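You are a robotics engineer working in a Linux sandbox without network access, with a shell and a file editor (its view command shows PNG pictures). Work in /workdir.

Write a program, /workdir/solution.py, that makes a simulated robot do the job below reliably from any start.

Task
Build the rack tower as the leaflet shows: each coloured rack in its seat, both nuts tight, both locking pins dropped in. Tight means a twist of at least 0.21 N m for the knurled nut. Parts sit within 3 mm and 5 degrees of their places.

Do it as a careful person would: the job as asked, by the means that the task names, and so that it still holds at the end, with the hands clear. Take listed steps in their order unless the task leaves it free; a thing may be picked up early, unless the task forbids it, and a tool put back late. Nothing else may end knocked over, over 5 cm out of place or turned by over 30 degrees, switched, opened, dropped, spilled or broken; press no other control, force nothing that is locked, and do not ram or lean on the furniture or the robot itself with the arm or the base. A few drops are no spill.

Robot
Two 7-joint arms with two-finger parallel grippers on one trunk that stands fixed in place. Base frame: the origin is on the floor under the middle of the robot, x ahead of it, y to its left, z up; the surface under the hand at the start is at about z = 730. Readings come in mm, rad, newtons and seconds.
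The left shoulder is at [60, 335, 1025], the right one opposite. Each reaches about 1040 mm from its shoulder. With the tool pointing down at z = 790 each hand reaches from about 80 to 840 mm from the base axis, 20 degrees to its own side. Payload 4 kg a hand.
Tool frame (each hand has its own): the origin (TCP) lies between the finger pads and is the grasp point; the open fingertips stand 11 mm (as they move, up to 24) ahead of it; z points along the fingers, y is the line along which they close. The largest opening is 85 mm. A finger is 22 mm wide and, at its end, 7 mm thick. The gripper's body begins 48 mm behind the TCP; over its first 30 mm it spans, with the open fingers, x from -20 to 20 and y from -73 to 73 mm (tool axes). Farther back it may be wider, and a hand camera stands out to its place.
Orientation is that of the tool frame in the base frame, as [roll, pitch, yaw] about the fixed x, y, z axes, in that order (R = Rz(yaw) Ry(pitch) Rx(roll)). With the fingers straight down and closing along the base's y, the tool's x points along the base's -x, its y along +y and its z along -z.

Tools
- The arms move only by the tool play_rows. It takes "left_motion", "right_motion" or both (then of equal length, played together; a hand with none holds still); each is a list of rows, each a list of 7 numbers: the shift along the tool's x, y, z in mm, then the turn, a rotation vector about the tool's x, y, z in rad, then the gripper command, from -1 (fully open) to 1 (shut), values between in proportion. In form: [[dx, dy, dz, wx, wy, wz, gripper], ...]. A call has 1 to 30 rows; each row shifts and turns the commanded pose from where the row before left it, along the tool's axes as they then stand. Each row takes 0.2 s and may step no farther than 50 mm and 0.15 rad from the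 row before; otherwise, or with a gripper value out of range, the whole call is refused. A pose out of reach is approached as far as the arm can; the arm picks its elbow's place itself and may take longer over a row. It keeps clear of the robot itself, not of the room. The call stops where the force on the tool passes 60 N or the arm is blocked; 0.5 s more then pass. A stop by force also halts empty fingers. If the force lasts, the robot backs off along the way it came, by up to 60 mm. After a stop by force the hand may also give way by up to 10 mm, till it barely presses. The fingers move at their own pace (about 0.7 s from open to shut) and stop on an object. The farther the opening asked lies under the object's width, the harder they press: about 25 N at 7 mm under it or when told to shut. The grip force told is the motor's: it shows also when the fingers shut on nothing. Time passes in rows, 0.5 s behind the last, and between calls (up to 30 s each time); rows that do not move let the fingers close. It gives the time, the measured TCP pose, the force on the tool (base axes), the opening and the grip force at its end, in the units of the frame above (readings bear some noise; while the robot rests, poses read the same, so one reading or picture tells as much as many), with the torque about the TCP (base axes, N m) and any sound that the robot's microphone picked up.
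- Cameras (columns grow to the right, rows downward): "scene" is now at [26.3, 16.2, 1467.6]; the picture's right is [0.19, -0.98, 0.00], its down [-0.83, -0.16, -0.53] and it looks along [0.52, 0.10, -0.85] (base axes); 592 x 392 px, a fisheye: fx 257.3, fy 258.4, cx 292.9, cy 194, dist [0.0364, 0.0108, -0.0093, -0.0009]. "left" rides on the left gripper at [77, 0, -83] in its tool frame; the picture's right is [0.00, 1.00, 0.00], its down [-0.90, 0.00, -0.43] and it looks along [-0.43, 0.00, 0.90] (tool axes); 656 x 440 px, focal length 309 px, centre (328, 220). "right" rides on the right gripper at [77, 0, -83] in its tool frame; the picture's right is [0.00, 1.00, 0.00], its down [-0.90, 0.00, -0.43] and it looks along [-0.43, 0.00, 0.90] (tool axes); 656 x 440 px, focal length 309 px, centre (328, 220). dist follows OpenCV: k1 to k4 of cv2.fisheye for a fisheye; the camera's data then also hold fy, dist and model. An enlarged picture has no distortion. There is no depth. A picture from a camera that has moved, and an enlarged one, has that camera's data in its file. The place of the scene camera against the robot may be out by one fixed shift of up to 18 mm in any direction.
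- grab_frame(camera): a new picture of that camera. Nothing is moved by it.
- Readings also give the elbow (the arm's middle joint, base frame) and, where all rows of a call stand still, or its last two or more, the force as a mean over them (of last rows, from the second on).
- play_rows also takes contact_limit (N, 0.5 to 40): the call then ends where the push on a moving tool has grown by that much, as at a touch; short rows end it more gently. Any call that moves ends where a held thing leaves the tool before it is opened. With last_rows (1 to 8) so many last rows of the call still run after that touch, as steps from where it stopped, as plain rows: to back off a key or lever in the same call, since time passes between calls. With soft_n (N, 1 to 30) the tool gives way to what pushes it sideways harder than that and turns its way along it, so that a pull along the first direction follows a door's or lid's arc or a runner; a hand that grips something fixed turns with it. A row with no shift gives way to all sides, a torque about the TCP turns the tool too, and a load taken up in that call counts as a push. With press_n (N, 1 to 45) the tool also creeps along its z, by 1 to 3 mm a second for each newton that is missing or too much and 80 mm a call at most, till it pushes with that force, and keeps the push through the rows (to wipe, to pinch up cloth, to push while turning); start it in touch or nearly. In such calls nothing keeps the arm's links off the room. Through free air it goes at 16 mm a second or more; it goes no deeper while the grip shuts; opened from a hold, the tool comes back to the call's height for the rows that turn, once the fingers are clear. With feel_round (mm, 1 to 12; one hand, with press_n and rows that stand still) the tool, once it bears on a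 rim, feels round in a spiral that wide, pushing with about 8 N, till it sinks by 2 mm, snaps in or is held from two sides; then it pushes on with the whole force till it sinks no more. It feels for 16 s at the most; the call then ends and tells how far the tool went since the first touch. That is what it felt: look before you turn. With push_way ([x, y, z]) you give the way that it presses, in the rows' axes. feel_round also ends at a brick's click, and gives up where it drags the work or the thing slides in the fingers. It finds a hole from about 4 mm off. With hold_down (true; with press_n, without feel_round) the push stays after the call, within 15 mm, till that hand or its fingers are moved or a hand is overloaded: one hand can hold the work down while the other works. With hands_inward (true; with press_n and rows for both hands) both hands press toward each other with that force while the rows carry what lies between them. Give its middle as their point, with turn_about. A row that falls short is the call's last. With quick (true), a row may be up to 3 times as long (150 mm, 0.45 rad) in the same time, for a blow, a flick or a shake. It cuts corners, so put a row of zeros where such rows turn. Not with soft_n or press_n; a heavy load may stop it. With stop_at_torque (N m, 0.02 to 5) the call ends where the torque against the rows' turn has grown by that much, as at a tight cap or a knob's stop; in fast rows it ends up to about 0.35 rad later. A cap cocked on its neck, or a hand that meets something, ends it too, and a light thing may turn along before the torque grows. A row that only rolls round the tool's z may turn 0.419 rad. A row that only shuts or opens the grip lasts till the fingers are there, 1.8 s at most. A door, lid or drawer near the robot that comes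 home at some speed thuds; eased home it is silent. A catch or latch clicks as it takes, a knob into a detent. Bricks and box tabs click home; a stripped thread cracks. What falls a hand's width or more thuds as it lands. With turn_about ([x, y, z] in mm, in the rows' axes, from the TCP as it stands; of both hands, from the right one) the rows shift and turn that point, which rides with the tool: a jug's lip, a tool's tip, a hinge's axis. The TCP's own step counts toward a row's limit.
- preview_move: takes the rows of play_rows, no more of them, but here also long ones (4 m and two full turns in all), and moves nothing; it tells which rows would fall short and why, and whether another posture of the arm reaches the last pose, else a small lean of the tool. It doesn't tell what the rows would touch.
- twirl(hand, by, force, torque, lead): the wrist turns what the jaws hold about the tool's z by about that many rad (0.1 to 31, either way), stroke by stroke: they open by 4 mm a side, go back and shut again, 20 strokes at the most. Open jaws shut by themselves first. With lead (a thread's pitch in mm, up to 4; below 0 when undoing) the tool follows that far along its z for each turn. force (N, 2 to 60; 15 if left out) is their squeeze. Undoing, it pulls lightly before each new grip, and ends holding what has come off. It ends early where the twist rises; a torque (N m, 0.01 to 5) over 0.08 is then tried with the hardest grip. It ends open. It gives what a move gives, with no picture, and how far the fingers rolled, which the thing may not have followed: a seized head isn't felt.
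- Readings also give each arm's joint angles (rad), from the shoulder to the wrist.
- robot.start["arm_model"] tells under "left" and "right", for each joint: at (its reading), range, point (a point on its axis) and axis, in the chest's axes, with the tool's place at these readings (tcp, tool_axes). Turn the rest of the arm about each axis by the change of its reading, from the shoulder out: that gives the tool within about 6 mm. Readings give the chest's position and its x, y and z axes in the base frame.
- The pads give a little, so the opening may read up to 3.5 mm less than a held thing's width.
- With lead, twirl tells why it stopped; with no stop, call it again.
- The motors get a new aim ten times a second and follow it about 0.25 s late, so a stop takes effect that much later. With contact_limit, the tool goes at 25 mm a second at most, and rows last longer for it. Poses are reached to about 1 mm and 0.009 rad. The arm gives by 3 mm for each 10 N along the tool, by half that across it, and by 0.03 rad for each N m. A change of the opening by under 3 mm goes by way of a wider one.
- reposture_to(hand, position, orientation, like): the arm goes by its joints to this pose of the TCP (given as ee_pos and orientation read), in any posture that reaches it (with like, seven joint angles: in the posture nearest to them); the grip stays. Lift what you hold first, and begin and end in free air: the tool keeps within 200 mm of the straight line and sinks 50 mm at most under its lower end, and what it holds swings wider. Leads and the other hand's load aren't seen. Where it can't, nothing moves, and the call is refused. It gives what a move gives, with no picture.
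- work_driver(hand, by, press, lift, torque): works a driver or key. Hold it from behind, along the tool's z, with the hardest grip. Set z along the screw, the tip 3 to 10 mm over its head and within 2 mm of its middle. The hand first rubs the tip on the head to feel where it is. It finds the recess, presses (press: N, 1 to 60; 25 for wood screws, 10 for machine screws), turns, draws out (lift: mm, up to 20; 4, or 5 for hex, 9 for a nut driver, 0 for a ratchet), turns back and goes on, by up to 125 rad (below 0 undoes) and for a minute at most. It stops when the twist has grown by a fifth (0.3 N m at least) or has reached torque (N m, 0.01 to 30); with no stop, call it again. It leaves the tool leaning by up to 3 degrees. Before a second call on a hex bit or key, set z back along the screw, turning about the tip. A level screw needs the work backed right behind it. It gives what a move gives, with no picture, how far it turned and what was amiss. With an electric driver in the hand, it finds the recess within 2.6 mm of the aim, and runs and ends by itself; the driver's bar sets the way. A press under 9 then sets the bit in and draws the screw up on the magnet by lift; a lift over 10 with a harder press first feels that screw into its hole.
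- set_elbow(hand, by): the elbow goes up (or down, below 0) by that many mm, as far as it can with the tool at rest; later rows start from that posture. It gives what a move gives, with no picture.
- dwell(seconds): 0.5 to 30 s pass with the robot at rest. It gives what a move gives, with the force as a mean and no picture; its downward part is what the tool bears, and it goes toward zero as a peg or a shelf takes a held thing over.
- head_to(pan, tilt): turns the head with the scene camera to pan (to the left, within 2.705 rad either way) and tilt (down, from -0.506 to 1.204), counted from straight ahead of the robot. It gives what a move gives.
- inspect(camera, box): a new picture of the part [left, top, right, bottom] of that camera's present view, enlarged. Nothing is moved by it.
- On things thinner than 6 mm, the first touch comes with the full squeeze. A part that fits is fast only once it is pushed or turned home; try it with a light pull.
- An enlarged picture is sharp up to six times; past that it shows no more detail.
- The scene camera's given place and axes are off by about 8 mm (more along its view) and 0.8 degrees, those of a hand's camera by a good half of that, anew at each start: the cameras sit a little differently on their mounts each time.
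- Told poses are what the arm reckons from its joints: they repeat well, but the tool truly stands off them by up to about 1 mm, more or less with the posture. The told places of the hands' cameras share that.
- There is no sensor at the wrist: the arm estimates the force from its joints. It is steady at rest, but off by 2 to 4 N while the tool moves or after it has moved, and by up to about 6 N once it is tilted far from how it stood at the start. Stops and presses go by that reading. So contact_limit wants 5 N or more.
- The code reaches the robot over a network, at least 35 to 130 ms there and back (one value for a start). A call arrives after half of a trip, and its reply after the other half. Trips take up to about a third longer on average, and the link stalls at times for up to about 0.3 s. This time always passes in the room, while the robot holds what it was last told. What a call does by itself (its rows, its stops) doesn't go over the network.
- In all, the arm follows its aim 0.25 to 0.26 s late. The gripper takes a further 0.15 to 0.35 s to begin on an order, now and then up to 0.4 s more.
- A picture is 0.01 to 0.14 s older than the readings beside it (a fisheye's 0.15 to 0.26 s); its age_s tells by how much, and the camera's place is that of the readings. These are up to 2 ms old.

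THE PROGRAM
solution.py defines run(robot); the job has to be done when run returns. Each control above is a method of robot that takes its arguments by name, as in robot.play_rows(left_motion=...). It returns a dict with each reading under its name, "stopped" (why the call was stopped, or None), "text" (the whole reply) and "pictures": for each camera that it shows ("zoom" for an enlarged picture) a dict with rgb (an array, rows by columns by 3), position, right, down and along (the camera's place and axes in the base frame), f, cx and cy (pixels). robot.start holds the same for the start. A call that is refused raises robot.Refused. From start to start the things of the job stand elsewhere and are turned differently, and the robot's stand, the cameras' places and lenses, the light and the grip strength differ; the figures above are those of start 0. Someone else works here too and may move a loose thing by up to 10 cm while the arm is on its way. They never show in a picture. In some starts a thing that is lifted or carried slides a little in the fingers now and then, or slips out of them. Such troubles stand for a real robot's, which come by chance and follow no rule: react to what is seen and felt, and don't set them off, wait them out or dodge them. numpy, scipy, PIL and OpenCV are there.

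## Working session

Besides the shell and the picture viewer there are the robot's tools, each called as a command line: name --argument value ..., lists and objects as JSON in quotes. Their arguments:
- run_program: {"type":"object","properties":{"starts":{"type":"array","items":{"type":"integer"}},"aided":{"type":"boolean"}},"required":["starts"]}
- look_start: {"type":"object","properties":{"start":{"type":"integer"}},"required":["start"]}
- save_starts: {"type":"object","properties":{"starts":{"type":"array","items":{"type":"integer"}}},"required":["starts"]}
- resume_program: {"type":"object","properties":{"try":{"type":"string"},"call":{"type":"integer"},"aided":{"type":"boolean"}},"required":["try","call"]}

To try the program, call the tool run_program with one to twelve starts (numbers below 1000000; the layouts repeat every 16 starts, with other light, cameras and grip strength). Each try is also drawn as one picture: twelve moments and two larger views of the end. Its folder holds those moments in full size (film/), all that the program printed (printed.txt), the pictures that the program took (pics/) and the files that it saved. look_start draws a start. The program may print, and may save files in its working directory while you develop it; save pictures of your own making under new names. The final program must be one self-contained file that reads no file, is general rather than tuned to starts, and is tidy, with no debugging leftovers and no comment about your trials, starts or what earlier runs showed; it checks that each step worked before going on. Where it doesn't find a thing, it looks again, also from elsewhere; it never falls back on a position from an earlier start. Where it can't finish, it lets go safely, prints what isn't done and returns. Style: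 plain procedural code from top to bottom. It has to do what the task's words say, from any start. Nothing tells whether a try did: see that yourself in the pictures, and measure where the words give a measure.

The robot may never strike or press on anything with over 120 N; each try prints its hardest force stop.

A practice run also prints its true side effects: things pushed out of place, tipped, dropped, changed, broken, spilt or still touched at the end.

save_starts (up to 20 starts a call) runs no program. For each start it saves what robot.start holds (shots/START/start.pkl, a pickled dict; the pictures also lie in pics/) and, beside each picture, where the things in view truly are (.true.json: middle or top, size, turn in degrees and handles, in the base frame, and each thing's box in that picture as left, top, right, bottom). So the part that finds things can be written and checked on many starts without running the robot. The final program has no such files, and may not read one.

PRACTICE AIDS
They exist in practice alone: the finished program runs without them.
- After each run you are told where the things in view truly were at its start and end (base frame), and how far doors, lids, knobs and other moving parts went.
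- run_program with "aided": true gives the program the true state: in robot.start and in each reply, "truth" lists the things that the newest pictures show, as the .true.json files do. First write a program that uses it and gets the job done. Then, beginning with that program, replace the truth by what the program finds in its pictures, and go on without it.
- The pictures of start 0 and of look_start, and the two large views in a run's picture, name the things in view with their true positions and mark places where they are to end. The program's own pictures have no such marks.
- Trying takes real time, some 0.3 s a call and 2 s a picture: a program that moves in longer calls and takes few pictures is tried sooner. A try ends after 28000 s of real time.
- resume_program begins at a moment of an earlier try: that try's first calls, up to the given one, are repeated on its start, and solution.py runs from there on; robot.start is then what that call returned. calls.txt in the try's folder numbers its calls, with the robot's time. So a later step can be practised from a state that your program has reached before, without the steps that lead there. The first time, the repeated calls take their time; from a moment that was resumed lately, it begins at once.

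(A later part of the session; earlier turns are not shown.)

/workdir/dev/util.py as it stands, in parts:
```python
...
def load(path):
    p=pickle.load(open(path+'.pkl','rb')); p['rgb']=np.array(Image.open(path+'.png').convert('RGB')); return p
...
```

```bash
cd /workdir && cat src/h_job*
```

```text
# ------------------------------------------------------------------ keeping stock

KIT = {"leaflet": 1, "shelf": 2, "top plate": 1, "rack": 6, "spacer": 6, "nut": 2, "pin": 2}
HOLDER = [shift(x, -406, 4) for x in (24, 84)]
UNKNOWN = (np.array([box((420, 1200), (-700, 800), (TABLE_Z, 935))]), UPRIGHT)


def middle_of(thing):
    return place_of(thing["pose"], MODELS[thing["kind"]]["middle"])


def loose(job):
    return [thing for thing in job.things if thing["state"] == "loose" and thing["kind"] != "leaflet"]


def missing(job):
    counts = {kind: count - sum(thing["kind"] == kind for thing in job.things) for kind, count in KIT.items()}
    return {kind: count for kind, count in counts.items() if count > 0}


def missing_colours(job):
    return [colour for colour in COLOURS if all(thing["name"] != colour + " rack" for thing in job.things)]


def new_thing(kind, pose, share, fallen):
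    return {"kind": kind, "name": kind, "pose": pose, "support": share, "fallen": fallen, "state": "loose"}


def forget(job, thing):
    job.things = [other for other in job.things if other is not thing]


def take_stock(job, views, area=AREA, fallen=False):
    """Forget the loose things in an area that the views don't bear out, and look there for all that are missing."""
    for thing in loose(job):
        middle = middle_of(thing)
        if ((area[0] + 30 < middle[:2]) & (middle[:2] < area[1] - 30)).all():
            share, count = support(MODELS[thing["kind"]], thing["pose"], showing(views, middle, 3), scene(job, thing))
            if count > 40 and share < 0.35:
                forget(job, thing)
    for slot in job.base @ np.array(HOLDER):
        if "pin" in missing(job) and all(apart(thing["pose"], slot)[0] > 20 for thing in job.things):
            pose, share = refine("pin", slot, views, scene(job))
            if share > 0.45:
                job.things.append(new_thing("pin", pose, share, False))
    for colour in missing_colours(job) if fallen else ():
        for entry in filter(None, [colour != "white" and fallen_rack(colour, views, scene(job))]):
            job.things.append(dict(new_thing(*entry, fallen), name=colour + " rack"))
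    colours = missing_colours(job)
    found = [new_thing(*entry, fallen) for entry in find_things(missing(job), colours, views, scene(job), area, fallen)]
    racks = [thing for thing in found if thing["kind"] == "rack"]
    if racks:
        tones = [tone_of(MODELS["rack"], rack["pose"], showing(views, middle_of(rack), 6), scene(job)) for rack in racks]
        gaps = np.array([[norm(tone / tone.max() - COLOURS[colour]) for colour in colours] for tone in tones])
        for row, column in zip(*linear_sum_assignment(gaps)):
            racks[row]["name"] = colours[column] + " rack"
    job.things += found


def sweep(job, hand, wish=(None, 24, 410)):
    """Views of one hand's half of the table."""
    spots = ((350, 130), (560, 130), (770, 130), (770, 420), (560, 420), (350, 420))
    return [view for x, y in spots for view in look_at(job, hand, np.array([x, 50 + SIDE[hand] * y, TABLE_Z]), [wish])]


def look_around(job, hand, place, fallen=False):
    """Take stock anew near a place."""
    target = np.r_[place[:2], TABLE_Z + 20]
    views = look_at(job, hand, target, [(0, 25, 330), (60, 5, 330), (-60, 5, 330), (0, 45, 330)])
    take_stock(job, views, around(frame(target), 190), fallen)


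def look_everywhere(job):
    """Take stock anew of the whole table, from other sides each time, then also of what may lie on other things."""
    job.searches += 1
    swing, lean = ((0, 35), (60, 10), (-60, 10))[job.searches % 3]
    views = [view for hand in HANDS for view in sweep(job, hand, (swing * SIDE[hand], lean, 380))]
    take_stock(job, views)
    for area in (around(job.base, 190), AREA):
        if missing(job):
            take_stock(job, views, area, fallen=True)


def nearest_hand(place):
    return min(HANDS, key=lambda hand: norm(place - shoulder(hand)))


def first_survey(job):
    """Find the base, measure the cameras against it and take stock. Gives whether that worked."""
    views, base = [], None
    for count, hand in enumerate(HANDS * 2):
        views += sweep(job, hand, (None, 24 + 12 * (count > 1), 410))
        base = find_base(views) if base is None else base
        if base is not None:
            views += look_at(job, hand, place_of(base, (0, 0, 50)), [
                (90 * SIDE[hand], 10, 330), (0, 50, 330), (0, 0, 350), (-90 * SIDE[hand], 10, 330)])
            measured = calibrate(views, base) if count else None
            if measured:
                job.base, job.errors = measured
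                job.fixed = [(BOARD, job.base), (MODELS["base"]["solids"], job.base)]
                take_stock(job, [corrected(job, view) for view in views])
                return True
    return False


def clear_doubts(job):
    """Look again at the things that showed poorly, and for those that didn't show."""
    for thing in loose(job):
        if thing["support"] < (0.65 if MODELS[thing["kind"]]["paint"] == "dark" else 0.5):
            forget(job, thing)
            look_around(job, nearest_hand(middle_of(thing)), middle_of(thing))
    for _ in range(2):
        if missing(job):
            look_everywhere(job)


def follow_board(job, hand, goal):
    """Measure the base anew. If it has been pushed, the board, the tower and the goal go with it."""
    views = look_at(job, hand, place_of(job.base, (0, 0, 50)), [(0, 30, 330), (70, 10, 330), (-70, 10, 330)])
    pose = fit(MODELS["base"], job.base, views, scene(job)[2:], (3, 3, 0.05, 1e-4, 1e-4, 0.02), (6, 4, 3, 2, 1.5, 1))
    if max(apart(pose @ shift(y=y), job.base @ shift(y=y))[0] for y in (-ROD_Y, ROD_Y)) > 1.3:
        built = [thing for thing in job.things if thing["state"] == "built"]
        for each in [goal] + built + [thing["goal"] for thing in built]:
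            each["pose"] = pose @ inv(job.base) @ each["pose"]
        job.base[:] = pose
    job.jolted = False


def find_fallen(job, hand, thing, place):
    """Look for a thing that is not where it should be: near a place with either hand, then all over."""
    forget(job, thing)
    for each in (hand, HANDS[hand == "left"]):
        if thing["kind"] in missing(job):
            look_around(job, each, place, fallen=True)
    if thing["kind"] in missing(job):
        look_everywhere(job)


# ------------------------------------------------------------------ taking

def holding(job):
    return width_of(job, job.held["hand"]) > 0.6 * job.held["grip"]["width"]


def held_pose(job):
    return tool_of(job, job.held["hand"]) @ job.held["pose"]


def track(job, thing, view):
    """A loose thing's pose as a close view shows it, and its support."""
    model, others = MODELS[thing["kind"]], scene(job, thing)
    pose = settled(model, thing["pose"], [view], others, (6, 4, 3, 2, 1.5, 1)[2 * int(slanted(thing["pose"])):])
    if thing["kind"] in ROUND:
        pose = pose @ turn("z", -yaw_of(inv(thing["pose"]) @ pose))
    share = support(model, pose, [view], others)[0]
    return (collar_down(pose, [view], others) if thing["kind"] == "nut" else pose), share


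def let_go(job, rise):
    """Open the fingers a little and draw them up and away."""
    hand = job.held["hand"]
    set_fingers(job, hand, min(max(job.held["grip"]["width"], width_of(job, hand)) + RELEASE, 85))
    job.held["thing"].update(pose=held_pose(job), state="loose")
    job.held = None
    tool = tool_of(job, hand)
    move(job, hand, shift(z=25) @ tool, within_reach(hand, shift(z=max(rise, 50)) @ tool))


def take(job, thing, plan):
    """Look closely at a thing, grip it and lift it clear. Gives whether the hand has closed on it."""
    hand, grip, kind = plan["hand"], plan["grip"], thing["kind"]
    thing["pose"], tool = plan["pose"], plan["pose"] @ grip["pose"]
    doubts = sum(norm(failed[:3, 3] - tool[:3, 3]) < 40 for _, failed in job.failed)
    job.failed.append((hand, tool))
    job.opening[hand] = grip["opening"]
    if not travel(job, hand, within_reach(hand, raised(tool, HOVER))):
        return False
    pose, share = track(job, thing, look(job, hand))
    if share > max((0.41 if kind in ROUND or slanted(pose) else 0.5) - 0.08 * doubts, 0.3):
        distance, angle = apart(pose, thing["pose"])
        thing["pose"], tool = pose, pose @ grip["pose"]
        if distance > 6 or angle > 0.15:
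            job.failed.pop()
            return False
        move(job, hand, raised(tool, LIFT), tool, contact_limit=12)
        if apart(tool_of(job, hand), tool)[0] < 3:
            set_fingers(job, hand, 0)
            width, taken = width_of(job, hand), tool_of(job, hand)
            if -5 < width - grip["width"] < (12 if grip["cost"] >= ROUGH else 2.5) and width > 2:
                lift = max(LIFT, 15 - clearance([pose], MODELS[kind]["skin"], relief(scene(job, thing))[0])[0])
                gripped = small(step_of(inv(taken) @ tool) * (1, 0, 1, 0, 1, 0)) @ inv(grip["pose"])
                job.held = {"thing": thing, "hand": hand, "grip": grip, "width": width, "taken": taken, "lift": lift,
                            "gripped": gripped, "pose": gripped}
                thing["state"] = "held"
                move(job, hand, shift(z=lift) @ taken)
                return True
            set_fingers(job, hand, grip["opening"])
        move(job, hand, raised(tool_of(job, hand), HOVER))
    forget(job, thing)
    if doubts % 3 == 2:
        look_everywhere(job)
    if kind in missing(job):
        look_around(job, hand, middle_of(thing), thing["fallen"])
    return False


def in_hand(job, view):
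    """The pose of the held thing in the tool frame, and its support. A slide has to show, the more so the odder it is."""
    kind, tool = job.held["thing"]["kind"], view["tool"]
    model, before = HELD_MODELS[kind], tool @ job.held["gripped"]
    up = raised(tool, 1)[:3, 3] - tool[:3, 3]
    pads = frame(place_of(tool, (0, 0, 14)), np.column_stack([np.cross(tool[:3, 1], up), tool[:3, 1], up]))
    tilts = (0,) if kind in ("pin", "nut") else (0, -0.06, 0.06)

    def fitted(across, down, tilt):
        start = pads @ small((across, 0, -down, 0, tilt, 0)) @ inv(pads) @ before
        sigma = (0.3, 0.1, 0.3, 0.005 if kind == "pin" else 0.002, 0.006 if len(tilts) > 1 else 1e-4, 0.002)
        pose = fit(model, start, [view], [], sigma, (3, 2, 1.5, 1, 1), pads)
        x, _, z, _, angle, _ = step_of(inv(pads) @ pose @ inv(before) @ pads)
        share = support(model, pose, [view], [])[0]
        return share - 0.025 * abs(x) - 0.006 * abs(z) - 0.03 * max(z, 0) - abs(angle), inv(tool) @ pose, share

    best = fitted(0, 0, 0)
    for starts, enough in ((product((0, -2.5, 2.5), (0, 3.5, 7, 11), tilts), 0.75),
                           (product((0, -6, 6), (0, 7, 14, 19), [k * tilt for k in (1, 3, 5) for tilt in tilts]), 0.45)):
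        if best[2] < enough:
            slid = max((fitted(*start) for start in set(starts)), key=lambda entry: entry[0])
            best = slid if slid[0] > best[0] + 0.03 else best
    return best[1:]


# ------------------------------------------------------------------ putting

# How far short of its seat a part may stop and still be on its way in.
SLACK = {"spacer": 15, "rack": 12, "shelf": 12, "top plate": 12, "nut": 11, "pin": 20}
PITCH, TIGHT = 1.25, 0.32
# The tip of a held pin hardly shows its offset toward the camera, so after a miss these offsets are tried in turn.
PIN_OFFSETS = (0, 3, -3, 6, -6, 0, 0)


def seat_error(job, goal, view):
    """The shift that brings a goal onto its seat as a view shows the plate or the base that has it."""
    kind = job.held["thing"]["kind"]
    plates = [thing for thing in job.things if thing["state"] == "built" and thing["kind"] in ("shelf", "top plate")]
    carrier = plates[-1] if plates and kind in ("rack", "pin") else None
    model, guess, meant = ((MODELS[carrier["kind"]], carrier["pose"], carrier["goal"]["pose"]) if carrier else
                           (MODELS["base"], job.base, job.base))
    others = [entry for entry in scene(job) if entry[1] is not guess or entry[0] is not model["solids"]]
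    others.append((MODELS[kind]["solids"], held_pose(job)))
    pose = fit(model, guess, [view], others, (0.25, 0.25, 0.05, 1e-4, 1e-4, 1e-3 if carrier else 1e-4), (2, 1.5, 1))
    seat = place_of(pose @ inv(meant), goal["pose"][:3, 3])
    return shift(*(seat - goal["pose"][:3, 3])[:2])


def note_sag(job):
    """A rack that has slid through the fingers hangs by its caps, which are narrower than its block."""
    held, tool = job.held, tool_of(job, job.held["hand"])
    if held["thing"]["kind"] == "rack" and held["width"] > 49 > width_of(job, held["hand"]):
        held["pose"] = held["gripped"] = inv(raised(tool, 20)) @ tool @ held["gripped"]
        held["width"] = width_of(job, held["hand"])


def line_up(job, goal):
    """Hold the thing over its goal, checked by the camera. Gives the pose that it is to be let go in, or None."""
    held = job.held
    hand, kind = held["hand"], held["thing"]["kind"]
    middle, error = MODELS[kind]["middle"], UPRIGHT
    cost, planned = best_put(hand, kind, goal, held["grip"], relief(scene(job)), tool_of(job, hand))
    for looks in range(5):
        if not holding(job) or not np.isfinite(cost):
            return None
        note_sag(job)
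        aim, width = error @ planned, width_of(job, hand)
        rise = goal["rise"] + (place_of(goal["pose"], middle) - place_of(aim, middle))[2]
        above = shift(z=rise) @ aim @ inv(held["pose"])
        distance, angle = apart(tool_of(job, hand), above)
        if move(job, hand, above) if distance < 12 and angle < 0.15 else not travel(job, hand, above):
            return None
        if looks > 2 or looks and distance < 3 and angle < 0.04 and width_of(job, hand) > width - 3:
            return aim
        note_sag(job)
        view = look(job, hand)
        held["pose"] = in_hand(job, view)[0]
        if goal["seat"]:
            error = seat_error(job, goal, view)
    return None


def height_left(job, aim):
    """How far the held thing still is above its aim."""
    middle = MODELS[job.held["thing"]["kind"]]["middle"]
    return (place_of(held_pose(job), middle) - place_of(aim, middle))[2]


def lower(job, aim, feel):
    """Lower the held thing to its aim, or till it touches; with feel it seeks its way from there. Gives what is left."""
    hand, kind = job.held["hand"], job.held["thing"]["kind"]
    move(job, hand, shift(z=-2) @ aim @ inv(job.held["pose"]), contact_limit=10)
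    job.jolted |= height_left(job, aim) > SLACK[kind]
    if holding(job) and height_left(job, aim) > SLACK[kind] and feel:
        play(job, hand, [[0.0] * 6 + [1]] * 2, press_n=12, feel_round=4, push_way=(-tool_of(job, hand)[2, :3]).tolist())
        if holding(job) and height_left(job, aim) > SLACK[kind]:
            move(job, hand, shift(z=-2 - height_left(job, aim)) @ tool_of(job, hand), contact_limit=10)
    return height_left(job, aim)


def screw_down(job, aim):
    """Turn the held nut down its rod. Gives whether it got tight on the plate; if not, it is turned off again."""
    hand, rolled = job.held["hand"], 0
    for _ in range(10):
        job.now = job.robot.twirl(hand=hand, by=min(31, 60 - rolled), lead=PITCH, torque=TIGHT)
        rolled += job.now["fingers rolled"]
        if job.now["stopped"] or rolled > 58:
            break
    if "twist" in str(job.now["stopped"]) and (rolled > 26 or height_left(job, aim) < 2):
        return True
    for _ in range(6):
        if width_of(job, hand) > job.held["width"] + 3 and height_left(job, aim) < SLACK["nut"]:
            job.now = job.robot.twirl(hand=hand, by=-31, lead=-PITCH)
    set_fingers(job, hand, 0)
    return False


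def put(job, goal):
    """Bring the held thing onto its goal, and let go of it there. Gives whether it got that far."""
    hand, kind = job.held["hand"], job.held["thing"]["kind"]
    for attempt in range(len(PIN_OFFSETS) - 1 if kind == "pin" and goal["seat"] else 4):
        aim = line_up(job, goal)
        if aim is None:
            return False
        above = tool_of(job, hand)
        left = lower(job, aim, goal["seat"] and kind not in ("pin", "rack"))
        if not holding(job):
            return False
        if left < (3 if kind == "rack" and not attempt else SLACK[kind]):
            if kind != "nut" or not goal["seat"] or screw_down(job, aim):
                let_go(job, 0 if kind == "pin" else above[2, 3] - tool_of(job, hand)[2, 3])
                return True
        if move(job, hand, above):
            return False
        if kind == "pin":
            nudge = turn("y", (PIN_OFFSETS[attempt + 1] - PIN_OFFSETS[attempt]) / 170)
            job.held["pose"] = job.held["gripped"] = nudge @ job.held["gripped"]
    return False


def put_back(job):
    """Set the held thing down where it was taken from."""
    hand, taken = job.held["hand"], job.held["taken"]
    for _ in range(2):
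        if holding(job) and not travel(job, hand, shift(z=job.held["lift"] + 10) @ taken):
            move(job, hand, shift(z=30) @ tool_of(job, hand))
    if holding(job):
        tool = tool_of(job, hand)
        move(job, hand, shift(z=taken[2, 3] - tool[2, 3]) @ tool, contact_limit=10)
    if holding(job):
        let_go(job, HOVER)


def sits(thing, goal):
    """Whether a thing is in a seat, as closely as the pictures tell."""
    off = middle_of(thing) - middle_of(dict(thing, pose=goal["pose"]))
    return (norm(off[:2]) < 4.5 and off[2] < 3
            and min(apart(thing["pose"], goal["pose"] @ same)[1] for same in SYMMETRIES[thing["kind"]]) < 0.14)


def check_seat(job, hand, thing, goal, slipped):
    """Find out where a thing is that has left the hand over its seat."""
    model, others, left = MODELS[thing["kind"]], scene(job, thing), thing["pose"]
    target = place_of(goal["pose"], model["middle"] * (1, 1, 1.8 if thing["kind"] == "pin" else 1))
    views, felt = [look(job, hand)], not slipped and sits(thing, goal)
    for wishes in ([], [(0, 35, 240), (50, 15, 240)]):
        views += look_at(job, hand, target, wishes)
        thing["pose"] = fit(model, goal["pose"], views, others, (1, 1, 0.1, 0.002, 0.002, 0.01), (4, 3, 2, 1.5, 1))
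        share = support(model, thing["pose"], views, others)[0]
        if felt and share > 0.6:
            return
    starts = [shift(z=z) @ goal["pose"] for z in np.arange(0, goal["rise"], 6)]
    higher, better = best_fit(model, starts, views, others, (2, 2, 3, 0.03, 0.03, 0.03), (4, 3, 2, 1.5, 1))
    if better > max(0.5, share + 0.1):
        thing.update(pose=higher, fallen=True)
    elif share < 0.45:
        find_fallen(job, hand, thing, left[:3, 3])
        if not slipped and thing["kind"] in missing(job):
            job.things.append(thing)


def carry(job, thing, plan):
    """Try once to bring a thing to the goal of a plan. It ends with an empty hand."""
    hand, goal = plan["hand"], plan["goal"]
    if not take(job, thing, plan):
        return
    arrived = put(job, goal)
    if not arrived:
        put_back(job)
    slipped = job.held is not None
    if slipped:
        thing.update(pose=held_pose(job), state="loose")
        job.held = None
        move(job, hand, within_reach(hand, shift(z=40) @ tool_of(job, hand)))
    elif not arrived:
        thing["pose"] = at_rest(MODELS[thing["kind"]], thing["pose"], scene(job, thing))
    else:
        job.failed.pop()
    at_seat = goal["seat"] and (arrived or slipped and norm((middle_of(thing) - goal["pose"][:3, 3])[:2]) < 25)
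    if job.jolted and goal["seat"]:
        follow_board(job, hand, goal)
    if arrived and (thing["kind"] == "nut" or not goal["seat"]):
        thing.update(pose=goal["pose"], tight=goal["seat"], fallen=False)
    elif at_seat:
        check_seat(job, hand, thing, goal, slipped)
    elif slipped:
        find_fallen(job, hand, thing, middle_of(thing))


# ------------------------------------------------------------------ the job

def plan_for(job, thing, goal, later=None):
    """A plan that brings a thing toward its goal; with later, to a spot that is clear of those solids too.

    The pose of a slanted rack is known too roughly for a seat, so it is first set down.
    """
    others = scene(job, thing)
    if thing["kind"] == "rack" and slanted(thing["pose"]):
        later = later or job.fixed
    return plan_move(thing["kind"], thing["pose"], goal, job.base, relief(others), job.failed,
                     later and relief(others + later))


def make_room(job):
    """Move the parts that the tower would put out of reach before their turn comes."""
    steps = leaflet_steps()
    tower = [(MODELS[kind]["solids"], job.base @ shift(*place)) for kind, _, place in steps]
    last = {name: index for index, (_, name, _) in enumerate(steps)}
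    for thing in loose(job):
        index = last[thing["name"]]
        later = relief(scene(job, thing) + tower[:index])
        if any(other is thing for other in job.things) and not takings(thing["kind"], thing["pose"], later):
            plan = plan_for(job, thing, seat_goal(thing["kind"], steps[index][2], job.base), tower[:index])
            if plan:
                carry(job, thing, plan)


def free_up(job, thing):
    """Move a loose neighbour that keeps the hands from a thing. Gives whether there was one."""
    def gap(other):
        return norm(middle_of(other) - middle_of(thing))

    for other in sorted((other for other in loose(job) if other is not thing and gap(other) < 220), key=gap):
        kind, place = next(step[::2] for step in leaflet_steps()[::-1] if step[1] == other["name"])
        without = [entry for entry in scene(job, thing) if entry[1] is not other["pose"]]
        if takings(thing["kind"], thing["pose"], relief(without)):
            room = (np.array([cylinder(*middle_of(thing)[:2], 90, (TABLE_Z, TABLE_Z + 30))]), UPRIGHT)
            plan = plan_for(job, other, seat_goal(kind, place, job.base), [room])
            if plan:
                carry(job, other, plan)
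                return True
    return False


def build(job, kind, name, place):
    """Bring a part to its seat, by way of a free spot if need be. Gives whether it is seen to sit there."""
    goal, searches = seat_goal(kind, place, job.base), job.searches
    for _ in range(14):
        things = [thing for thing in loose(job) if thing["name"] == name]
        plans = [(plan, thing) for thing in things for plan in [plan_for(job, thing, goal)] if plan]
        if plans:
            plan, thing = min(plans, key=lambda entry: entry[0]["cost"] - 10 * entry[1]["fallen"])
            carry(job, thing, plan)
        elif not any(free_up(job, thing) for thing in things):
            if job.searches > searches + 2:
                return False
            for thing in things:
                forget(job, thing)
                look_around(job, nearest_hand(middle_of(thing)), middle_of(thing))
            look_everywhere(job)
        for thing in loose(job):
            if thing["name"] == name and sits(thing, goal) and (kind != "nut" or thing.get("tight")):
                thing.update(state="built", goal=goal)
                return True
    return False


def run(robot):
    job = SimpleNamespace(robot=robot, now=robot.start, errors=dict.fromkeys(HANDS, (UPRIGHT, UPRIGHT)),
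                          opening=dict.fromkeys(HANDS, 85), base=None, fixed=[UNKNOWN], things=[], held=None,
                          failed=[], searches=0, jolted=False)
    steps = leaflet_steps()
    try:
        if first_survey(job):
            clear_doubts(job)
            make_room(job)
            while steps and build(job, *steps[0]):
                steps.pop(0)
    except robot.Refused as refusal:
        print("The robot refused a move:", refusal)
    with suppress(robot.Refused):
        if job.held:
            put_back(job)
        for hand in HANDS:
            park(job, hand)
    print("Not done: " + ", ".join(name for _, name, _ in steps) if steps else "The tower is built.")
```

```bash
cd /workdir; cat dev/debug.py dev/inj2.py dev/mk.py dev/rv.py dev/lg.sh dev/an.sh; ls runs | tail -30
```

```text
# ---- practice only
import pickle, time, traceback, os
from PIL import Image
np.set_printoptions(precision=2, suppress=True, linewidth=200)
_L = open('log.txt', 'w'); _S = SimpleNamespace(n=0, job=None, truth=[], older=[], calls=0)
def _log(*a): print(f"{_S.job.now['time']:.0f}" if _S.job else '', *a, file=_L, flush=True)
def _d(a, b): s = step_of(inv(a) @ b); return np.r_[s[:3], np.degrees(s[3:])].round(1)
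def _w(a, b): return np.r_[b[:3, 3] - a[:3, 3], np.degrees(rotation_vector(b @ inv(a)))].round(1)
class _Spy:
    def __init__(s, r): s.r = r; s.start = r.start; s.Refused = r.Refused
    def __getattr__(s, k):
        def f(**kw):
            try: o = getattr(s.r, k)(**kw)
            except s.r.Refused as e: _log('REFUSED', k, str(e)[:300]); raise
            _S.calls += 1
            if k == 'grab_frame': _S.pic = o['pictures'][kw['camera']]; _S.older = [t for t in _S.truth + _S.older if all(t['name'] != u['name'] for u in o.get('truth', []))][:12]; _S.truth = o.get('truth', [])
            elif k == 'preview_move':
                if any('fall short' in x for x in o): _log('PREVIEW', o['text'][:300].replace('\n', ' '))
            elif k != 'dwell':
                h = kw.get('hand') or ('left' if 'left_motion' in kw else 'right')
                opt = {a: b for a, b in kw.items() if 'motion' not in a and a not in ('position', 'orientation', 'like')}
                snd = [x for x in o['text'].split('\n') if 'sound' in x.lower() or 'hear' in x.lower()]
                if opt or o['stopped'] or snd: _log('  #%d' % _S.calls, k, opt, 'F', np.array(o[h + '_wrist_force']), 'w', o[h + '_gripper_width'], o['stopped'] or '', *snd)
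                if k not in ('play_rows', 'reposture_to') or 'press_n' in kw: _log('   TEXT', ' | '.join(x for x in o['text'].split('\n') if not x.startswith(('left_', 'right_', 'chest', 'head', 'time')))[:700])
            return o
        return f
def _wrap(name, after):
    inner = globals()[name]
    def outer(*a, **k):
        t = time.process_time(); r = inner(*a, **k); after(r, time.process_time() - t, *a, **k); return r
    globals()[name] = outer
def _look(v, dt, job, hand):
    _S.view = v; _S.n += 1; p = dict(_S.pic); p['reading'] = {a: b for a, b in job.now.items() if a not in ('pictures', 'text')}; p.pop('rgb')
    Image.fromarray(_S.pic['rgb']).save(f'v{_S.n:03}.png', compress_level=1)
    p.update(camera=v['camera'], tool=v['tool'], truth=_S.truth, state=_state(job)); pickle.dump(p, open(f'v{_S.n:03}.pkl', 'wb'))
def _state(job): return {k: v for k, v in vars(job).items() if k not in ('robot', 'now')}
def _true(kind, pose):
    mid = place_of(pose, MODELS[kind]['middle']); T = [t for t in _S.truth + _S.older if kind.replace('pin', 'locking') in t['name']]
    if not T: return ''
    t = min(T, key=lambda t: norm(mid - t['centre'])); return f"true{(t['centre'] - mid).round(0)} tilt {t['tilt']}"
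_wrap('look', _look)
_wrap('track', lambda r, dt, job, thing, *a, **k: _log(f' v{_S.n} track', thing['name'], thing['pose'][:3, 3].round(), _w(thing['pose'], r[0]), f'sup {r[1]:.2f}', _true(thing['kind'], r[0])))
_wrap('in_hand', lambda r, dt, job, view: _log(f' v{_S.n} in_hand', _w(shift(z=-14) @ job.held['pose'] @ inv(job.held['pose']) @ shift(z=14), shift(z=-14) @ r[0] @ inv(job.held['pose']) @ shift(z=14)), f'sup {r[1]:.2f} {dt:.1f}s', _true(job.held['thing']['kind'], view['tool'] @ r[0])))
_wrap('seat_error', lambda r, dt, *a: _log('  seat', r[:3, 3].round(2)))
_wrap('lower', lambda r, dt, job, aim, feel: _log('  left', round(r, 1), 'off', _w(aim, held_pose(job))))
_fb = follow_board
def follow_board(job, hand, goal):
    b = job.base.copy(); _fb(job, hand, goal); _log('BOARD', _w(b, job.base))
_wrap('check_seat', lambda r, dt, job, hand, thing, goal, slipped: _log(f' v{_S.n} seat check', slipped, _w(goal['pose'], thing['pose']), f'sup {support(MODELS[thing["kind"]], thing["pose"], [_S.view], scene(job, thing))[0]:.2f}', _true(thing['kind'], goal['pose'])))
_wrap('put_back', lambda r, dt, job: _log('PUT BACK, still held:', bool(job.held)))
_wrap('change_posture', lambda r, dt, job, hand, goal: _log('CHANGE POSTURE', hand, joints_of(job, hand), posture(hand, goal)))
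_wrap('free_up', lambda r, dt, job, thing: _log('FREE UP', thing['name'], r))
_wrap('screw_down', lambda r, dt, job, aim: _log('  screwed', r, round(height_left(job, aim), 1)))
_wrap('line_up', lambda r, dt, job, goal: r is None and _log('LINE UP failed, w', width_of(job, job.held['hand'])))
_wrap('travel', lambda r, dt, job, hand, goal: (not r or abs(joints_of(job, hand) - posture(hand, goal, joints_of(job, hand))).max() > 0.8) and _log('  travel', hand, r, goal[:3, 3].round(), _w(goal, tool_of(job, hand)), joints_of(job, hand)))
_wrap('take_stock', lambda r, dt, job, views, *a, **k: (_log(f'STOCK v{_S.n}', len(views), 'views', f'{dt:.0f}s', missing(job), *[f"{t['name']}{middle_of(t).round()}/{np.degrees(lean_of(t['pose'])):.0f}/{t['support']:.2f} {_true(t['kind'], t['pose']) if len(views) < 20 else ''}" for t in job.things if 'seen' not in t and (len(views) < 20 or t['support'] < 0.65)]), [t.update(seen=1) for t in job.things]))
_take, _build, _run, _first = take, build, run, first_survey
def take(job, thing, plan):
    g = plan['grip']; _log('take', thing['name'], thing['pose'][:3, 3].round(), plan['hand'], f"cost {plan['cost']:.1f}", 'lean', np.degrees(rotation_vector(g['pose'] @ turn('x', np.pi))).round(), 'seat' if plan['goal']['seat'] else f"relay {plan['goal']['pose'][:3, 3].round()}")
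    r = _take(job, thing, plan); _log('  took', r, 'w', width_of(job, plan['hand'])); return r
def build(job, *step):
    _S.step += 1
    if _S.step <= RESUME.get('step', 0): return True
    if _S.step > RESUME.get('last', 99): return False
    _log(f'== step {_S.step} call {_S.calls}', step); pickle.dump(_state(job), open(f'step{_S.step}.pkl', 'wb')); return _build(job, *step)
def first_survey(job):
    _S.job = job; _S.step = 0
    if RESUME.get('state'):
        vars(job).update(pickle.loads(RESUME['state'])); job.fixed = [(BOARD, job.base), (MODELS['base']['solids'], job.base)]; [t.setdefault('fallen', False) for t in job.things]; return True
    r = _first(job); _log('base', r and job.base[:3, 3], r and [step_of(e[0])[:3] for e in job.errors.values()]); return r
if RESUME.get('inject'): exec(RESUME['inject'])
def run(robot):
    try: _run(_Spy(robot))
    except Exception: _log(traceback.format_exc()); print(traceback.format_exc()[-600:])
    _log('END cpu', round(time.process_time()), 'calls', _S.calls, 'views', _S.n)
_play = play
_I = SimpleNamespace(done=set())
def play(job, hand, rows, **options):
    rng = np.random.default_rng([_S.step, int(abs(job.robot.start['left_ee_pos'][0]) * 10)])
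    if job.held and job.held['hand'] == hand and not options and len(rows) > 3 and _S.step not in _I.done:
        _I.done.add(_S.step)
        if rng.random() < DROPS.get(job.held['thing']['kind'], 0):
            k = int(rng.integers(2, len(rows))); wide = 1 - 2 * min(85, width_of(job, hand) + 14) / 85; odd = rng.random() < ODD
            if odd:
                _play(job, hand, rows[:max(2, k // 2)]); t = shift(z=45) @ tool_of(job, hand)
                T = np.array([t @ turn(a, s * 1.0) for a in 'xy' for s in (1, -1)]); c = postures(hand, T, joints_of(job, hand))[1] + rng.random(4)
                _play(job, hand, rows_through(job, hand, [t, T[c.argmin()]])); _play(job, hand, [[0.0] * 6 + [wide]]); _play(job, hand, rows_through(job, hand, [shift(z=30) @ t]))
            else:
                _play(job, hand, rows[:k - 2] + [r[:6] + [wide] for r in rows[k - 2:k + 2]])
            _play(job, hand, [[0.0] * 6 + [1]]); _log('  DROPPED', job.held['thing']['name'], 'odd' if odd else '', held_pose(job)[:3, 3].round(), 'w', width_of(job, hand)); return 'dropped'
    return _play(job, hand, rows, **options)
DROPS, ODD = {'rack': .5, 'spacer': .3, 'shelf': .35, 'top plate': .35, 'nut': .5, 'pin': .5}, .3
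import sys,glob
# mk.py [final] | [last=N] [from=runs/xxx step=N]
a=dict(x.split('=') for x in sys.argv[1:] if '=' in x); src=''.join(open(f).read() for f in sorted(glob.glob('/workdir/src/*.py')))
if 'final' not in sys.argv:
    R={}
    if 'last' in a: R['last']=int(a['last'])
    if 'inject' in a: R['inject']=open(a['inject']).read()
    if 'from' in a:
        R['state']=open(f"{a['from']}/step{a['step']}.pkl",'rb').read(); R['step']=int(a['step'])-1
        print([l for l in open(a['from']+'/log.txt') if f"== step {a['step']} " in l])
    src+=f'\nRESUME={R!r}\n'+open('/workdir/dev/debug.py').read()
open('/workdir/solution.py','w').write(src); compile(src,'solution.py','exec')
from data import *
use(globals(),'abcdefgh')
def lv(run,n):
    path=f'/workdir/runs/{run}/v{n:03}'; v=loadv(path); p=pickle.load(open(path+'.pkl','rb')); v['camera']=p['camera']; v['tool']=p['tool']
    v['gripper']=(v['gripper'][0],p['tool']); v['truth']=p['truth']; job=SimpleNamespace(**p['state']); job.now=p['reading']
    if job.base is not None: job.fixed=[(BOARD,job.base),(MODELS['base']['solids'],job.base)]
    return v,job
def raw(v,box=(178,60,478,360),scale=2,gain=.6):
    return cv2.resize((255*(v['rgb'][box[1]:box[3],box[0]:box[2]]/255)**gain).astype('u1'),None,fx=scale,fy=scale,interpolation=cv2.INTER_CUBIC)
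#!/bin/bash
# lg.sh run fromstep [tostep]
awk -v a=$2 -v b=${3:-99} '/== step/{s=$4} s+0>=a && s+0<=b' /workdir/runs/$1/log.txt | sed -E 's/ +/ /g; s/\[ /[/g; s/ \]/]/g; s/stopped in row ([0-9]+) \((left|right) hand\): the force on the tool changed.*/TOUCH/; s/play_rows \{.contact_limit.: ([0-9]+)\}/c\1/; s/-0\.([] ])/0\1/g; s/([0-9])\.([] ])/\1\2/g' | cut -c1-${W:-170}
#!/bin/bash
# an.sh run [from] [to]: only the unusual lines
W=400 /workdir/dev/lg.sh $1 ${2:-0} ${3:-99} | awk '/== step/{s="s"$4; next} /left the tool|DROPPED|BOARD|STOCK|PUT BACK|LINE UP|CHANGE|FREE UP|took False|REFUSED|sighting|went since|relay|heard|Traceback|Error|screwed|travel .* False/{print s,$0; next} / left [0-9]/{if ($3>3) print s,$0}' | sed -E "s/TEXT .*went since the first touch/FELT/; s/stopped in row [0-9]+ \((left|right) hand\): the held thing left the tool; the commanded pose is now the measured one/SLIP/; s/play_rows \{\}//" | cut -c1-${W:-150}
008_start15
008_start8
008_start9
009_start0
010_start0
011_start0
012_start0
012_start1
012_start10
012_start11
012_start14
012_start3
012_start5
012_start9
013_start0
013_start1
013_start12
013_start13
013_start14
013_start15
013_start2
013_start4
013_start6
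013_start7
013_start8
013_start9
014_start1
014_start3
014_start4
014_start5
```

```bash
cd /workdir && W=200 dev/lg.sh 014_start3 17 | head -50; echo ------; W=200 dev/lg.sh 014_start1 19 | head -70; cat dev/data.py dev/tools.py | head -80
```

```text
1330 == step 17 call 697 ('nut', 'nut', (0, -112, 168))
1330 FREE UP nut False
1348 STOCK v126 4 views 1s {} nut[353 283 747]/180/0.94 
1356 travel left True [589 207 1001] [-0.1 1.1 0.8 0 -0.1 0.1] [-2.29 -0.77 -1.93 1.29 -0.63 1.38 -0.5]
1404 STOCK v138 12 views 1s {}
1404 FREE UP nut False
1413 travel left True [383 318 970] [-0.3 -1 0.4 -0.2 -0.4 0.2] [-0.69 0.17 -0.9 2.01 0.25 0.98 -1.21]
1424 travel left True [323 288 1032] [0 1 0.2 0 0 -0.1] [-1.87 0.55 -2.49 2.28 0.62 0.98 -0.71]
1425 STOCK v142 4 views 1s {} nut[353 283 747]/180/0.94 
1432 travel left True [569 141 1001] [0.2 -0.5 0.1 0 0.2 -0.3] [-0.31 0.87 -1.31 1.27 0.75 1.42 0.49]
1435 travel left True [765 186 1004] [-0.4 1.1 0.2 -0.3 0.3 0.3] [-0.17 1.05 -1.13 0.66 0.77 1.42 0.41]
1443 travel left True [588 442 1001] [0.3 -0.5 0.9 -0.1 0.2 0] [-0.87 0.83 -1.26 1.29 0.7 1.39 0.51]
1447 travel left True [383 447 1001] [0.9 -1 -0.1 0.4 -0.1 -0.1] [-1.59 0.55 -1.62 1.93 0.5 1.14 0.43]
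1452 travel left True [330 520 1120] [-1.9 1 0 -0.1 -0.2 0.1] [-1.75 0.18 -1.32 1.56 0.17 1.53 0.07]
1476 STOCK v154 12 views 1s {} pin[545 -276 828]/2/0.71 true[-1 -1 3] tilt 1
1476 FREE UP nut False
1483 travel left True [360 281 974] [0.5 -0.4 0.8 0.1 0.3 0.2] [-1.76 0.16 -2 2.21 0.23 0.76 -0.2]
1487 travel left True [383 318 970] [0.1 0.2 -0.5 0.1 -0.4 0] [-1.98 -0.33 -1.75 2.01 -0.31 1.02 -0.5]
1492 travel left True [369 239 970] [0.5 -0.5 -0.4 -0.1 0.1 0] [-2.02 -0.22 -2 2.01 -0.33 1.04 1.41]
1498 STOCK v158 4 views 1s {} nut[353 283 747]/180/0.94 
1504 travel left True [485 203 993] [0.3 -0.6 0.7 -0.1 0.2 0] [-0.61 0.13 -0.96 2.17 0.39 0.3 -0.35]
1542 STOCK v170 12 views 1s {} pin[605 -277 831]/1/0.80 true[-61 0 0] tilt 1
1542 FREE UP nut False
1546 END cpu 216 calls 905 views 170
------
1497 == step 19 call 711 ('pin', 'pin', (-38, -50, 8))
1497 take pin [604 -325 743] right cost 0.0 lean [0 -12 0] seat
1506 v126 track pin [604 -325 743] [-1.1 0.3 0 0.4 0.2 0] sup 0.67 true[-122 457 4] tilt 0
1506 #716 c12 F [-0.5 -0.8 0.6] w 35.6 
1512 took True w 16.0
1515 DROPPED pin [582 -201 830] w 0.0
1515 travel right False [478 31 1109] [111.2 -239.1 -91.3 1.3 4.1 -82.6] [0.56 0.7 0.57 1.01 -0.21 1.59 -1.78]
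1515 LINE UP failed, w 0.0
1515 PUT BACK, still held: True
1534 STOCK v130 4 views 33s {} pin[642 -175 737]/89/0.61 true[-161 305 98] tilt 0
1534 FREE UP pin False
1579 STOCK v134 4 views 7s {} pin[642 -171 737]/89/0.63 true[-161 301 98] tilt 0
1634 STOCK v146 12 views 0s {}
1634 FREE UP pin False
1654 STOCK v150 4 views 8s {} pin[620 -170 743]/88/0.66 true[-139 300 92] tilt 0
1714 STOCK v162 12 views 0s {}
1714 take pin [601 -256 740] left cost 1.8 lean [0 -55 0] seat
1725 v163 track pin [601 -256 740] [-2.1 -1.5 0 0 0 -0.3] sup 0.82 true[-138 302 92] tilt 0
1725 #881 c12 F [0.9 -2.3 -1.2] w 30.8 
1731 took True w 15.6
1737 v164 in_hand [-0.1 0.2 -0.1 -0.4 0 -0.5] sup 0.70 0.1s true[-2 100 -174] tilt 0
1737 seat [-0.7 -0.27 0]
1738 #889 c10 F [-0.7 -1.1 3] w 15.6 
1745 left -0.6 off [0.6 0.6 -0.6 0 -0.3 0]
1749 v165 seat check False [-0.9 -0.3 0 0 0 0] sup 0.80 true[-1 100 1] tilt 0
1754 END cpu 245 calls 897 views 165
import sys,time; sys.path.insert(0,'/workdir/dev')
from tools import *
def run_of(s): return f'/workdir/runs/00{7+(s>7)}_start{s}'
def views_of(s): return [loadv(f[:-4]) for f in sorted(glob.glob(run_of(s)+'/[cs]_*.pkl'))]
def truth_of(s):
    B,truth=pickle.load(open(run_of(s)+'/truth.pkl','rb')); out=[]
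    for t in truth:
        if not any(o['name']==t['name'] and np.linalg.norm(np.subtract(o['centre'],t['centre']))<6 for o in out): out.append(t)
    return B,out
def calibrated(s):
    views=views_of(s); d=pickle.load(open(f'/workdir/dev/cal/{s}.pkl','rb'))
    for v,c in zip(views,d['cams']): v['camera']=c
    return views,d['base'],d['mounts']
KIND={'tower shelf':'shelf','tower top plate':'top plate','tower spacer':'spacer','locking pin':'pin'}
def true_pose(t,others):
    g=sys.modules['tools'].G; kind=KIND.get(t['name'],'rack'); M=g['MODELS'][kind]; R=g['turn']('z',np.radians(t['yaw']+90))
    if kind=='spacer' and t['tilt']>45: R=g['turn']('z',np.radians(t['yaw']))@g['turn']('y',np.pi/2)
    P=g['shift'](*t['centre'])@R@g['shift'](*-M['middle'])
    if kind in('rack','shelf','top plate') and t['tilt']>0:
        for _ in range(3):
            P=g['at_rest'](M,P,others[:1]); P=g['shift'](*(t['centre']-g['place_of'](P,M['middle']))[:2])@P
    return kind,P
import pickle, glob, json, sys, os
import numpy as np, cv2
from PIL import Image
np.set_printoptions(precision=3,suppress=True,linewidth=170)
def _x(): pass
def source(parts):
    return ''.join(open(f).read() for f in sorted(glob.glob('/workdir/src/*.py')) if os.path.basename(f)[0] in parts)
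def use(g,parts='abcdefghijklmnop'):
    exec(compile(source(parts),'/workdir/dev/all.py','exec'),g); open('/workdir/dev/all.py','w').write(source(parts)); globals()['G']=g
def loadv(path):
    p=pickle.load(open(path+'.pkl','rb')); p['rgb']=np.array(Image.open(path+'.png').convert('RGB')); s=p['reading']
    h=min(('left','right'),key=lambda h:np.linalg.norm(p['position']-s[h+'_ee_pos']))
    T=G['frame'](s[h+'_ee_pos'],G['Rotation'].from_euler('xyz',s[h+'_orientation']).as_matrix())
    v=G['make_view'](p,h,T,s[h+'_gripper_width']); v['name']=path; v['reading']=s; return v
def draw(v,items,others=[],scale=2,crop=None,gain=1.0):
    im=cv2.resize((255*(v['rgb']/255)**gain).astype('u1'),None,fx=scale,fy=scale,interpolation=cv2.INTER_CUBIC)
    al=[]
    for model,pose in items:
        _,uv,_,_=G['seen_edges'](model,pose,v,others); al.append(uv)
        for u in (uv+.5)*scale-.5: cv2.circle(im,(int(round(u[0]*8)),int(round(u[1]*8))),7,(255,40,0) if not model.get('red') else (0,255,0),-1,cv2.LINE_AA,3)
    if crop is not None and len(np.vstack(al)):
        uv=np.vstack(al)*scale; lo=np.maximum(uv.min(0)-crop,0).astype(int); hi=(uv.max(0)+crop).astype(int); im=im[lo[1]:hi[1],lo[0]:hi[0]]
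    return im
def sheet(ims,out,cols=2,size=None):
    if size: ims=[cv2.resize(i,None,fx=min(size[0]/i.shape[1],size[1]/i.shape[0]),fy=min(size[0]/i.shape[1],size[1]/i.shape[0]),interpolation=cv2.INTER_AREA) for i in ims]
    w=max(i.shape[1] for i in ims);h=max(i.shape[0] for i in ims)
    M=np.zeros((h*((len(ims)+cols-1)//cols),w*cols,3),'u1')
    for k,i in enumerate(ims): M[(k//cols)*h:(k//cols)*h+i.shape[0],(k%cols)*w:(k%cols)*w+i.shape[1]]=i
    Image.fromarray(M).save(out)
def drawm(v,items,others=[],scale=3,crop=15,gain=0.8):
    "green: supported edge points, red: not"
    im=cv2.resize((255*(v['rgb']/255)**gain).astype('u1'),None,fx=scale,fy=scale,interpolation=cv2.INTER_CUBIC); al=[np.zeros((0,2))]
    for model,pose in items:
        m=G['match_edges'](model,pose,v,others,1.2)
        if not m: continue
        uv=m['target']-m['normal']*m['offset'][:,None]; al.append(uv); ok=m['weight']*(np.abs(m['offset'])<np.maximum(1,.7*m['scale']))
        for u,o in zip((uv+.5)*scale-.5,ok): cv2.circle(im,(int(round(u[0]*8)),int(round(u[1]*8))),9,(0,255,0) if o>.5 else (255,0,0),-1,cv2.LINE_AA,3)
    uv=np.vstack(al)*scale
    if crop is not None and len(uv):
        lo=np.maximum(uv.min(0)-crop*scale,0).astype(int); hi=(uv.max(0)+crop*scale).astype(int); im=im[lo[1]:hi[1],lo[0]:hi[0]]
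    return im
```

```bash
cd /workdir && W=220 dev/lg.sh 014_start5 15 | head -40; cat > /tmp/q.py <<'E'
import pickle
for n in range(88,138):
    p=pickle.load(open(f'/workdir/runs/014_start5/v{n:03}.pkl','rb'))
    for t in p['truth']:
        if 'top' in t['name']: print(n,{k:v for k,v in t.items() if k not in('handles',)})
E
python3 /tmp/q.py | cut -c1-330 | sed -n '1,8p;$p'; cat dev/t_v.py
```

```text
767 == step 15 call 476 ('top plate', 'top plate', (0, 0, 160))
767 take top plate [700 371 746] left cost 0.0 lean [0 0 -90] seat
771 v90 track top plate [700 371 746] [0.3 -0.1 0 0 0 0.1] sup 0.70 true[0 -1 1] tilt 0
771 #481 c12 F [0.2 2.4 1.8] w 31.8 
777 took True w 11.5
782 DROPPED top plate [621 82 938] w 0.0
782 travel left False [620 80 975] [0.4 1 3.1 0 -0.3 0] [0.21 0.85 -0.56 0.87 0.41 1.51 0.94]
782 LINE UP failed, w 0.0
782 PUT BACK, still held: True
811 STOCK v97 4 views 27s {'top plate': 1}
863 STOCK v101 4 views 25s {'top plate': 1}
943 STOCK v113 12 views 15s {'top plate': 1}
943 STOCK v113 12 views 24s {'top plate': 1}
943 STOCK v113 12 views 71s {'top plate': 1}
943 v113 seat check True [-0.1 0.1 0 0 0.1 -0.2] sup 0.00 true[143 61 -169] tilt 135
1026 STOCK v125 12 views 15s {'top plate': 1}
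1026 STOCK v125 12 views 25s {'top plate': 1}
1026 STOCK v125 12 views 69s {'top plate': 1}
1106 STOCK v137 12 views 19s {'top plate': 1}
1106 STOCK v137 12 views 22s {'top plate': 1}
1106 STOCK v137 12 views 74s {'top plate': 1}
1138 END cpu 515 calls 691 views 137
88 {'name': 'tower top plate', 'centre': [691.0, 370.0, 766.0], 'size': [250.0, 77.0, 40.0], 'yaw': -90.0, 'tilt': 0, 'foot_top_z': [746.0, 786.0]}
89 {'name': 'tower top plate', 'centre': [691.0, 370.0, 766.0], 'size': [250.0, 77.0, 40.0], 'yaw': -90.0, 'tilt': 0, 'foot_top_z': [746.0, 786.0]}
90 {'name': 'tower top plate', 'centre': [691.0, 370.0, 766.0], 'size': [250.0, 77.0, 40.0], 'yaw': -90.0, 'tilt': 0, 'foot_top_z': [746.0, 786.0]}
91 {'name': 'tower top plate', 'centre': [754.0, 142.0, 749.0], 'size': [250.0, 77.0, 40.0], 'yaw': -107.0, 'tilt': 135, 'foot_top_z': [707.0, 790.0]}
92 {'name': 'tower top plate', 'centre': [754.0, 142.0, 749.0], 'size': [250.0, 77.0, 40.0], 'yaw': -107.0, 'tilt': 135, 'foot_top_z': [707.0, 790.0]}
93 {'name': 'tower top plate', 'centre': [754.0, 142.0, 749.0], 'size': [250.0, 77.0, 40.0], 'yaw': -107.0, 'tilt': 135, 'foot_top_z': [707.0, 790.0]}
94 {'name': 'tower top plate', 'centre': [754.0, 142.0, 749.0], 'size': [250.0, 77.0, 40.0], 'yaw': -107.0, 'tilt': 135, 'foot_top_z': [707.0, 790.0]}
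95 {'name': 'tower top plate', 'centre': [754.0, 142.0, 749.0], 'size': [250.0, 77.0, 40.0], 'yaw': -107.0, 'tilt': 135, 'foot_top_z': [707.0, 790.0]}
137 {'name': 'tower top plate', 'centre': [754.0, 142.0, 749.0], 'size': [250.0, 77.0, 40.0], 'yaw': -107.0, 'tilt': 135, 'foot_top_z': [707.0, 790.0]}
from rv import *
# t_v.py run:n:x,y,z:halfsize ...  crops about a world point
ims=[]
for a in sys.argv[1:]:
    run,n,p,h=a.split(':'); v,job=lv(run,int(n)); p=np.array(list(map(float,p.split(',')))); uv=project(v,p[None])[0]; r=int(float(h)*v['f']/norm(p-v['camera'][:3,3]))
    im=np.pad(v['rgb'],((300,300),(300,300),(0,0))); u,w=(uv+300).astype(int); c=im[max(w-r,0):w+r,max(u-r,0):u+r]
    ims.append(cv2.resize((255*(c/255)**.8).astype('u1'),(280,280),interpolation=cv2.INTER_CUBIC) if c.size else np.zeros((280,280,3),'u1'))
sheet(ims,'view/a.png',4)
```

```bash
cd /workdir && python3 dev/t_v.py $(for n in 92 94 95 96 98 99 100 104; do echo 014_start5:$n:740,130,760:170; done)
```

```text
(no output)
```

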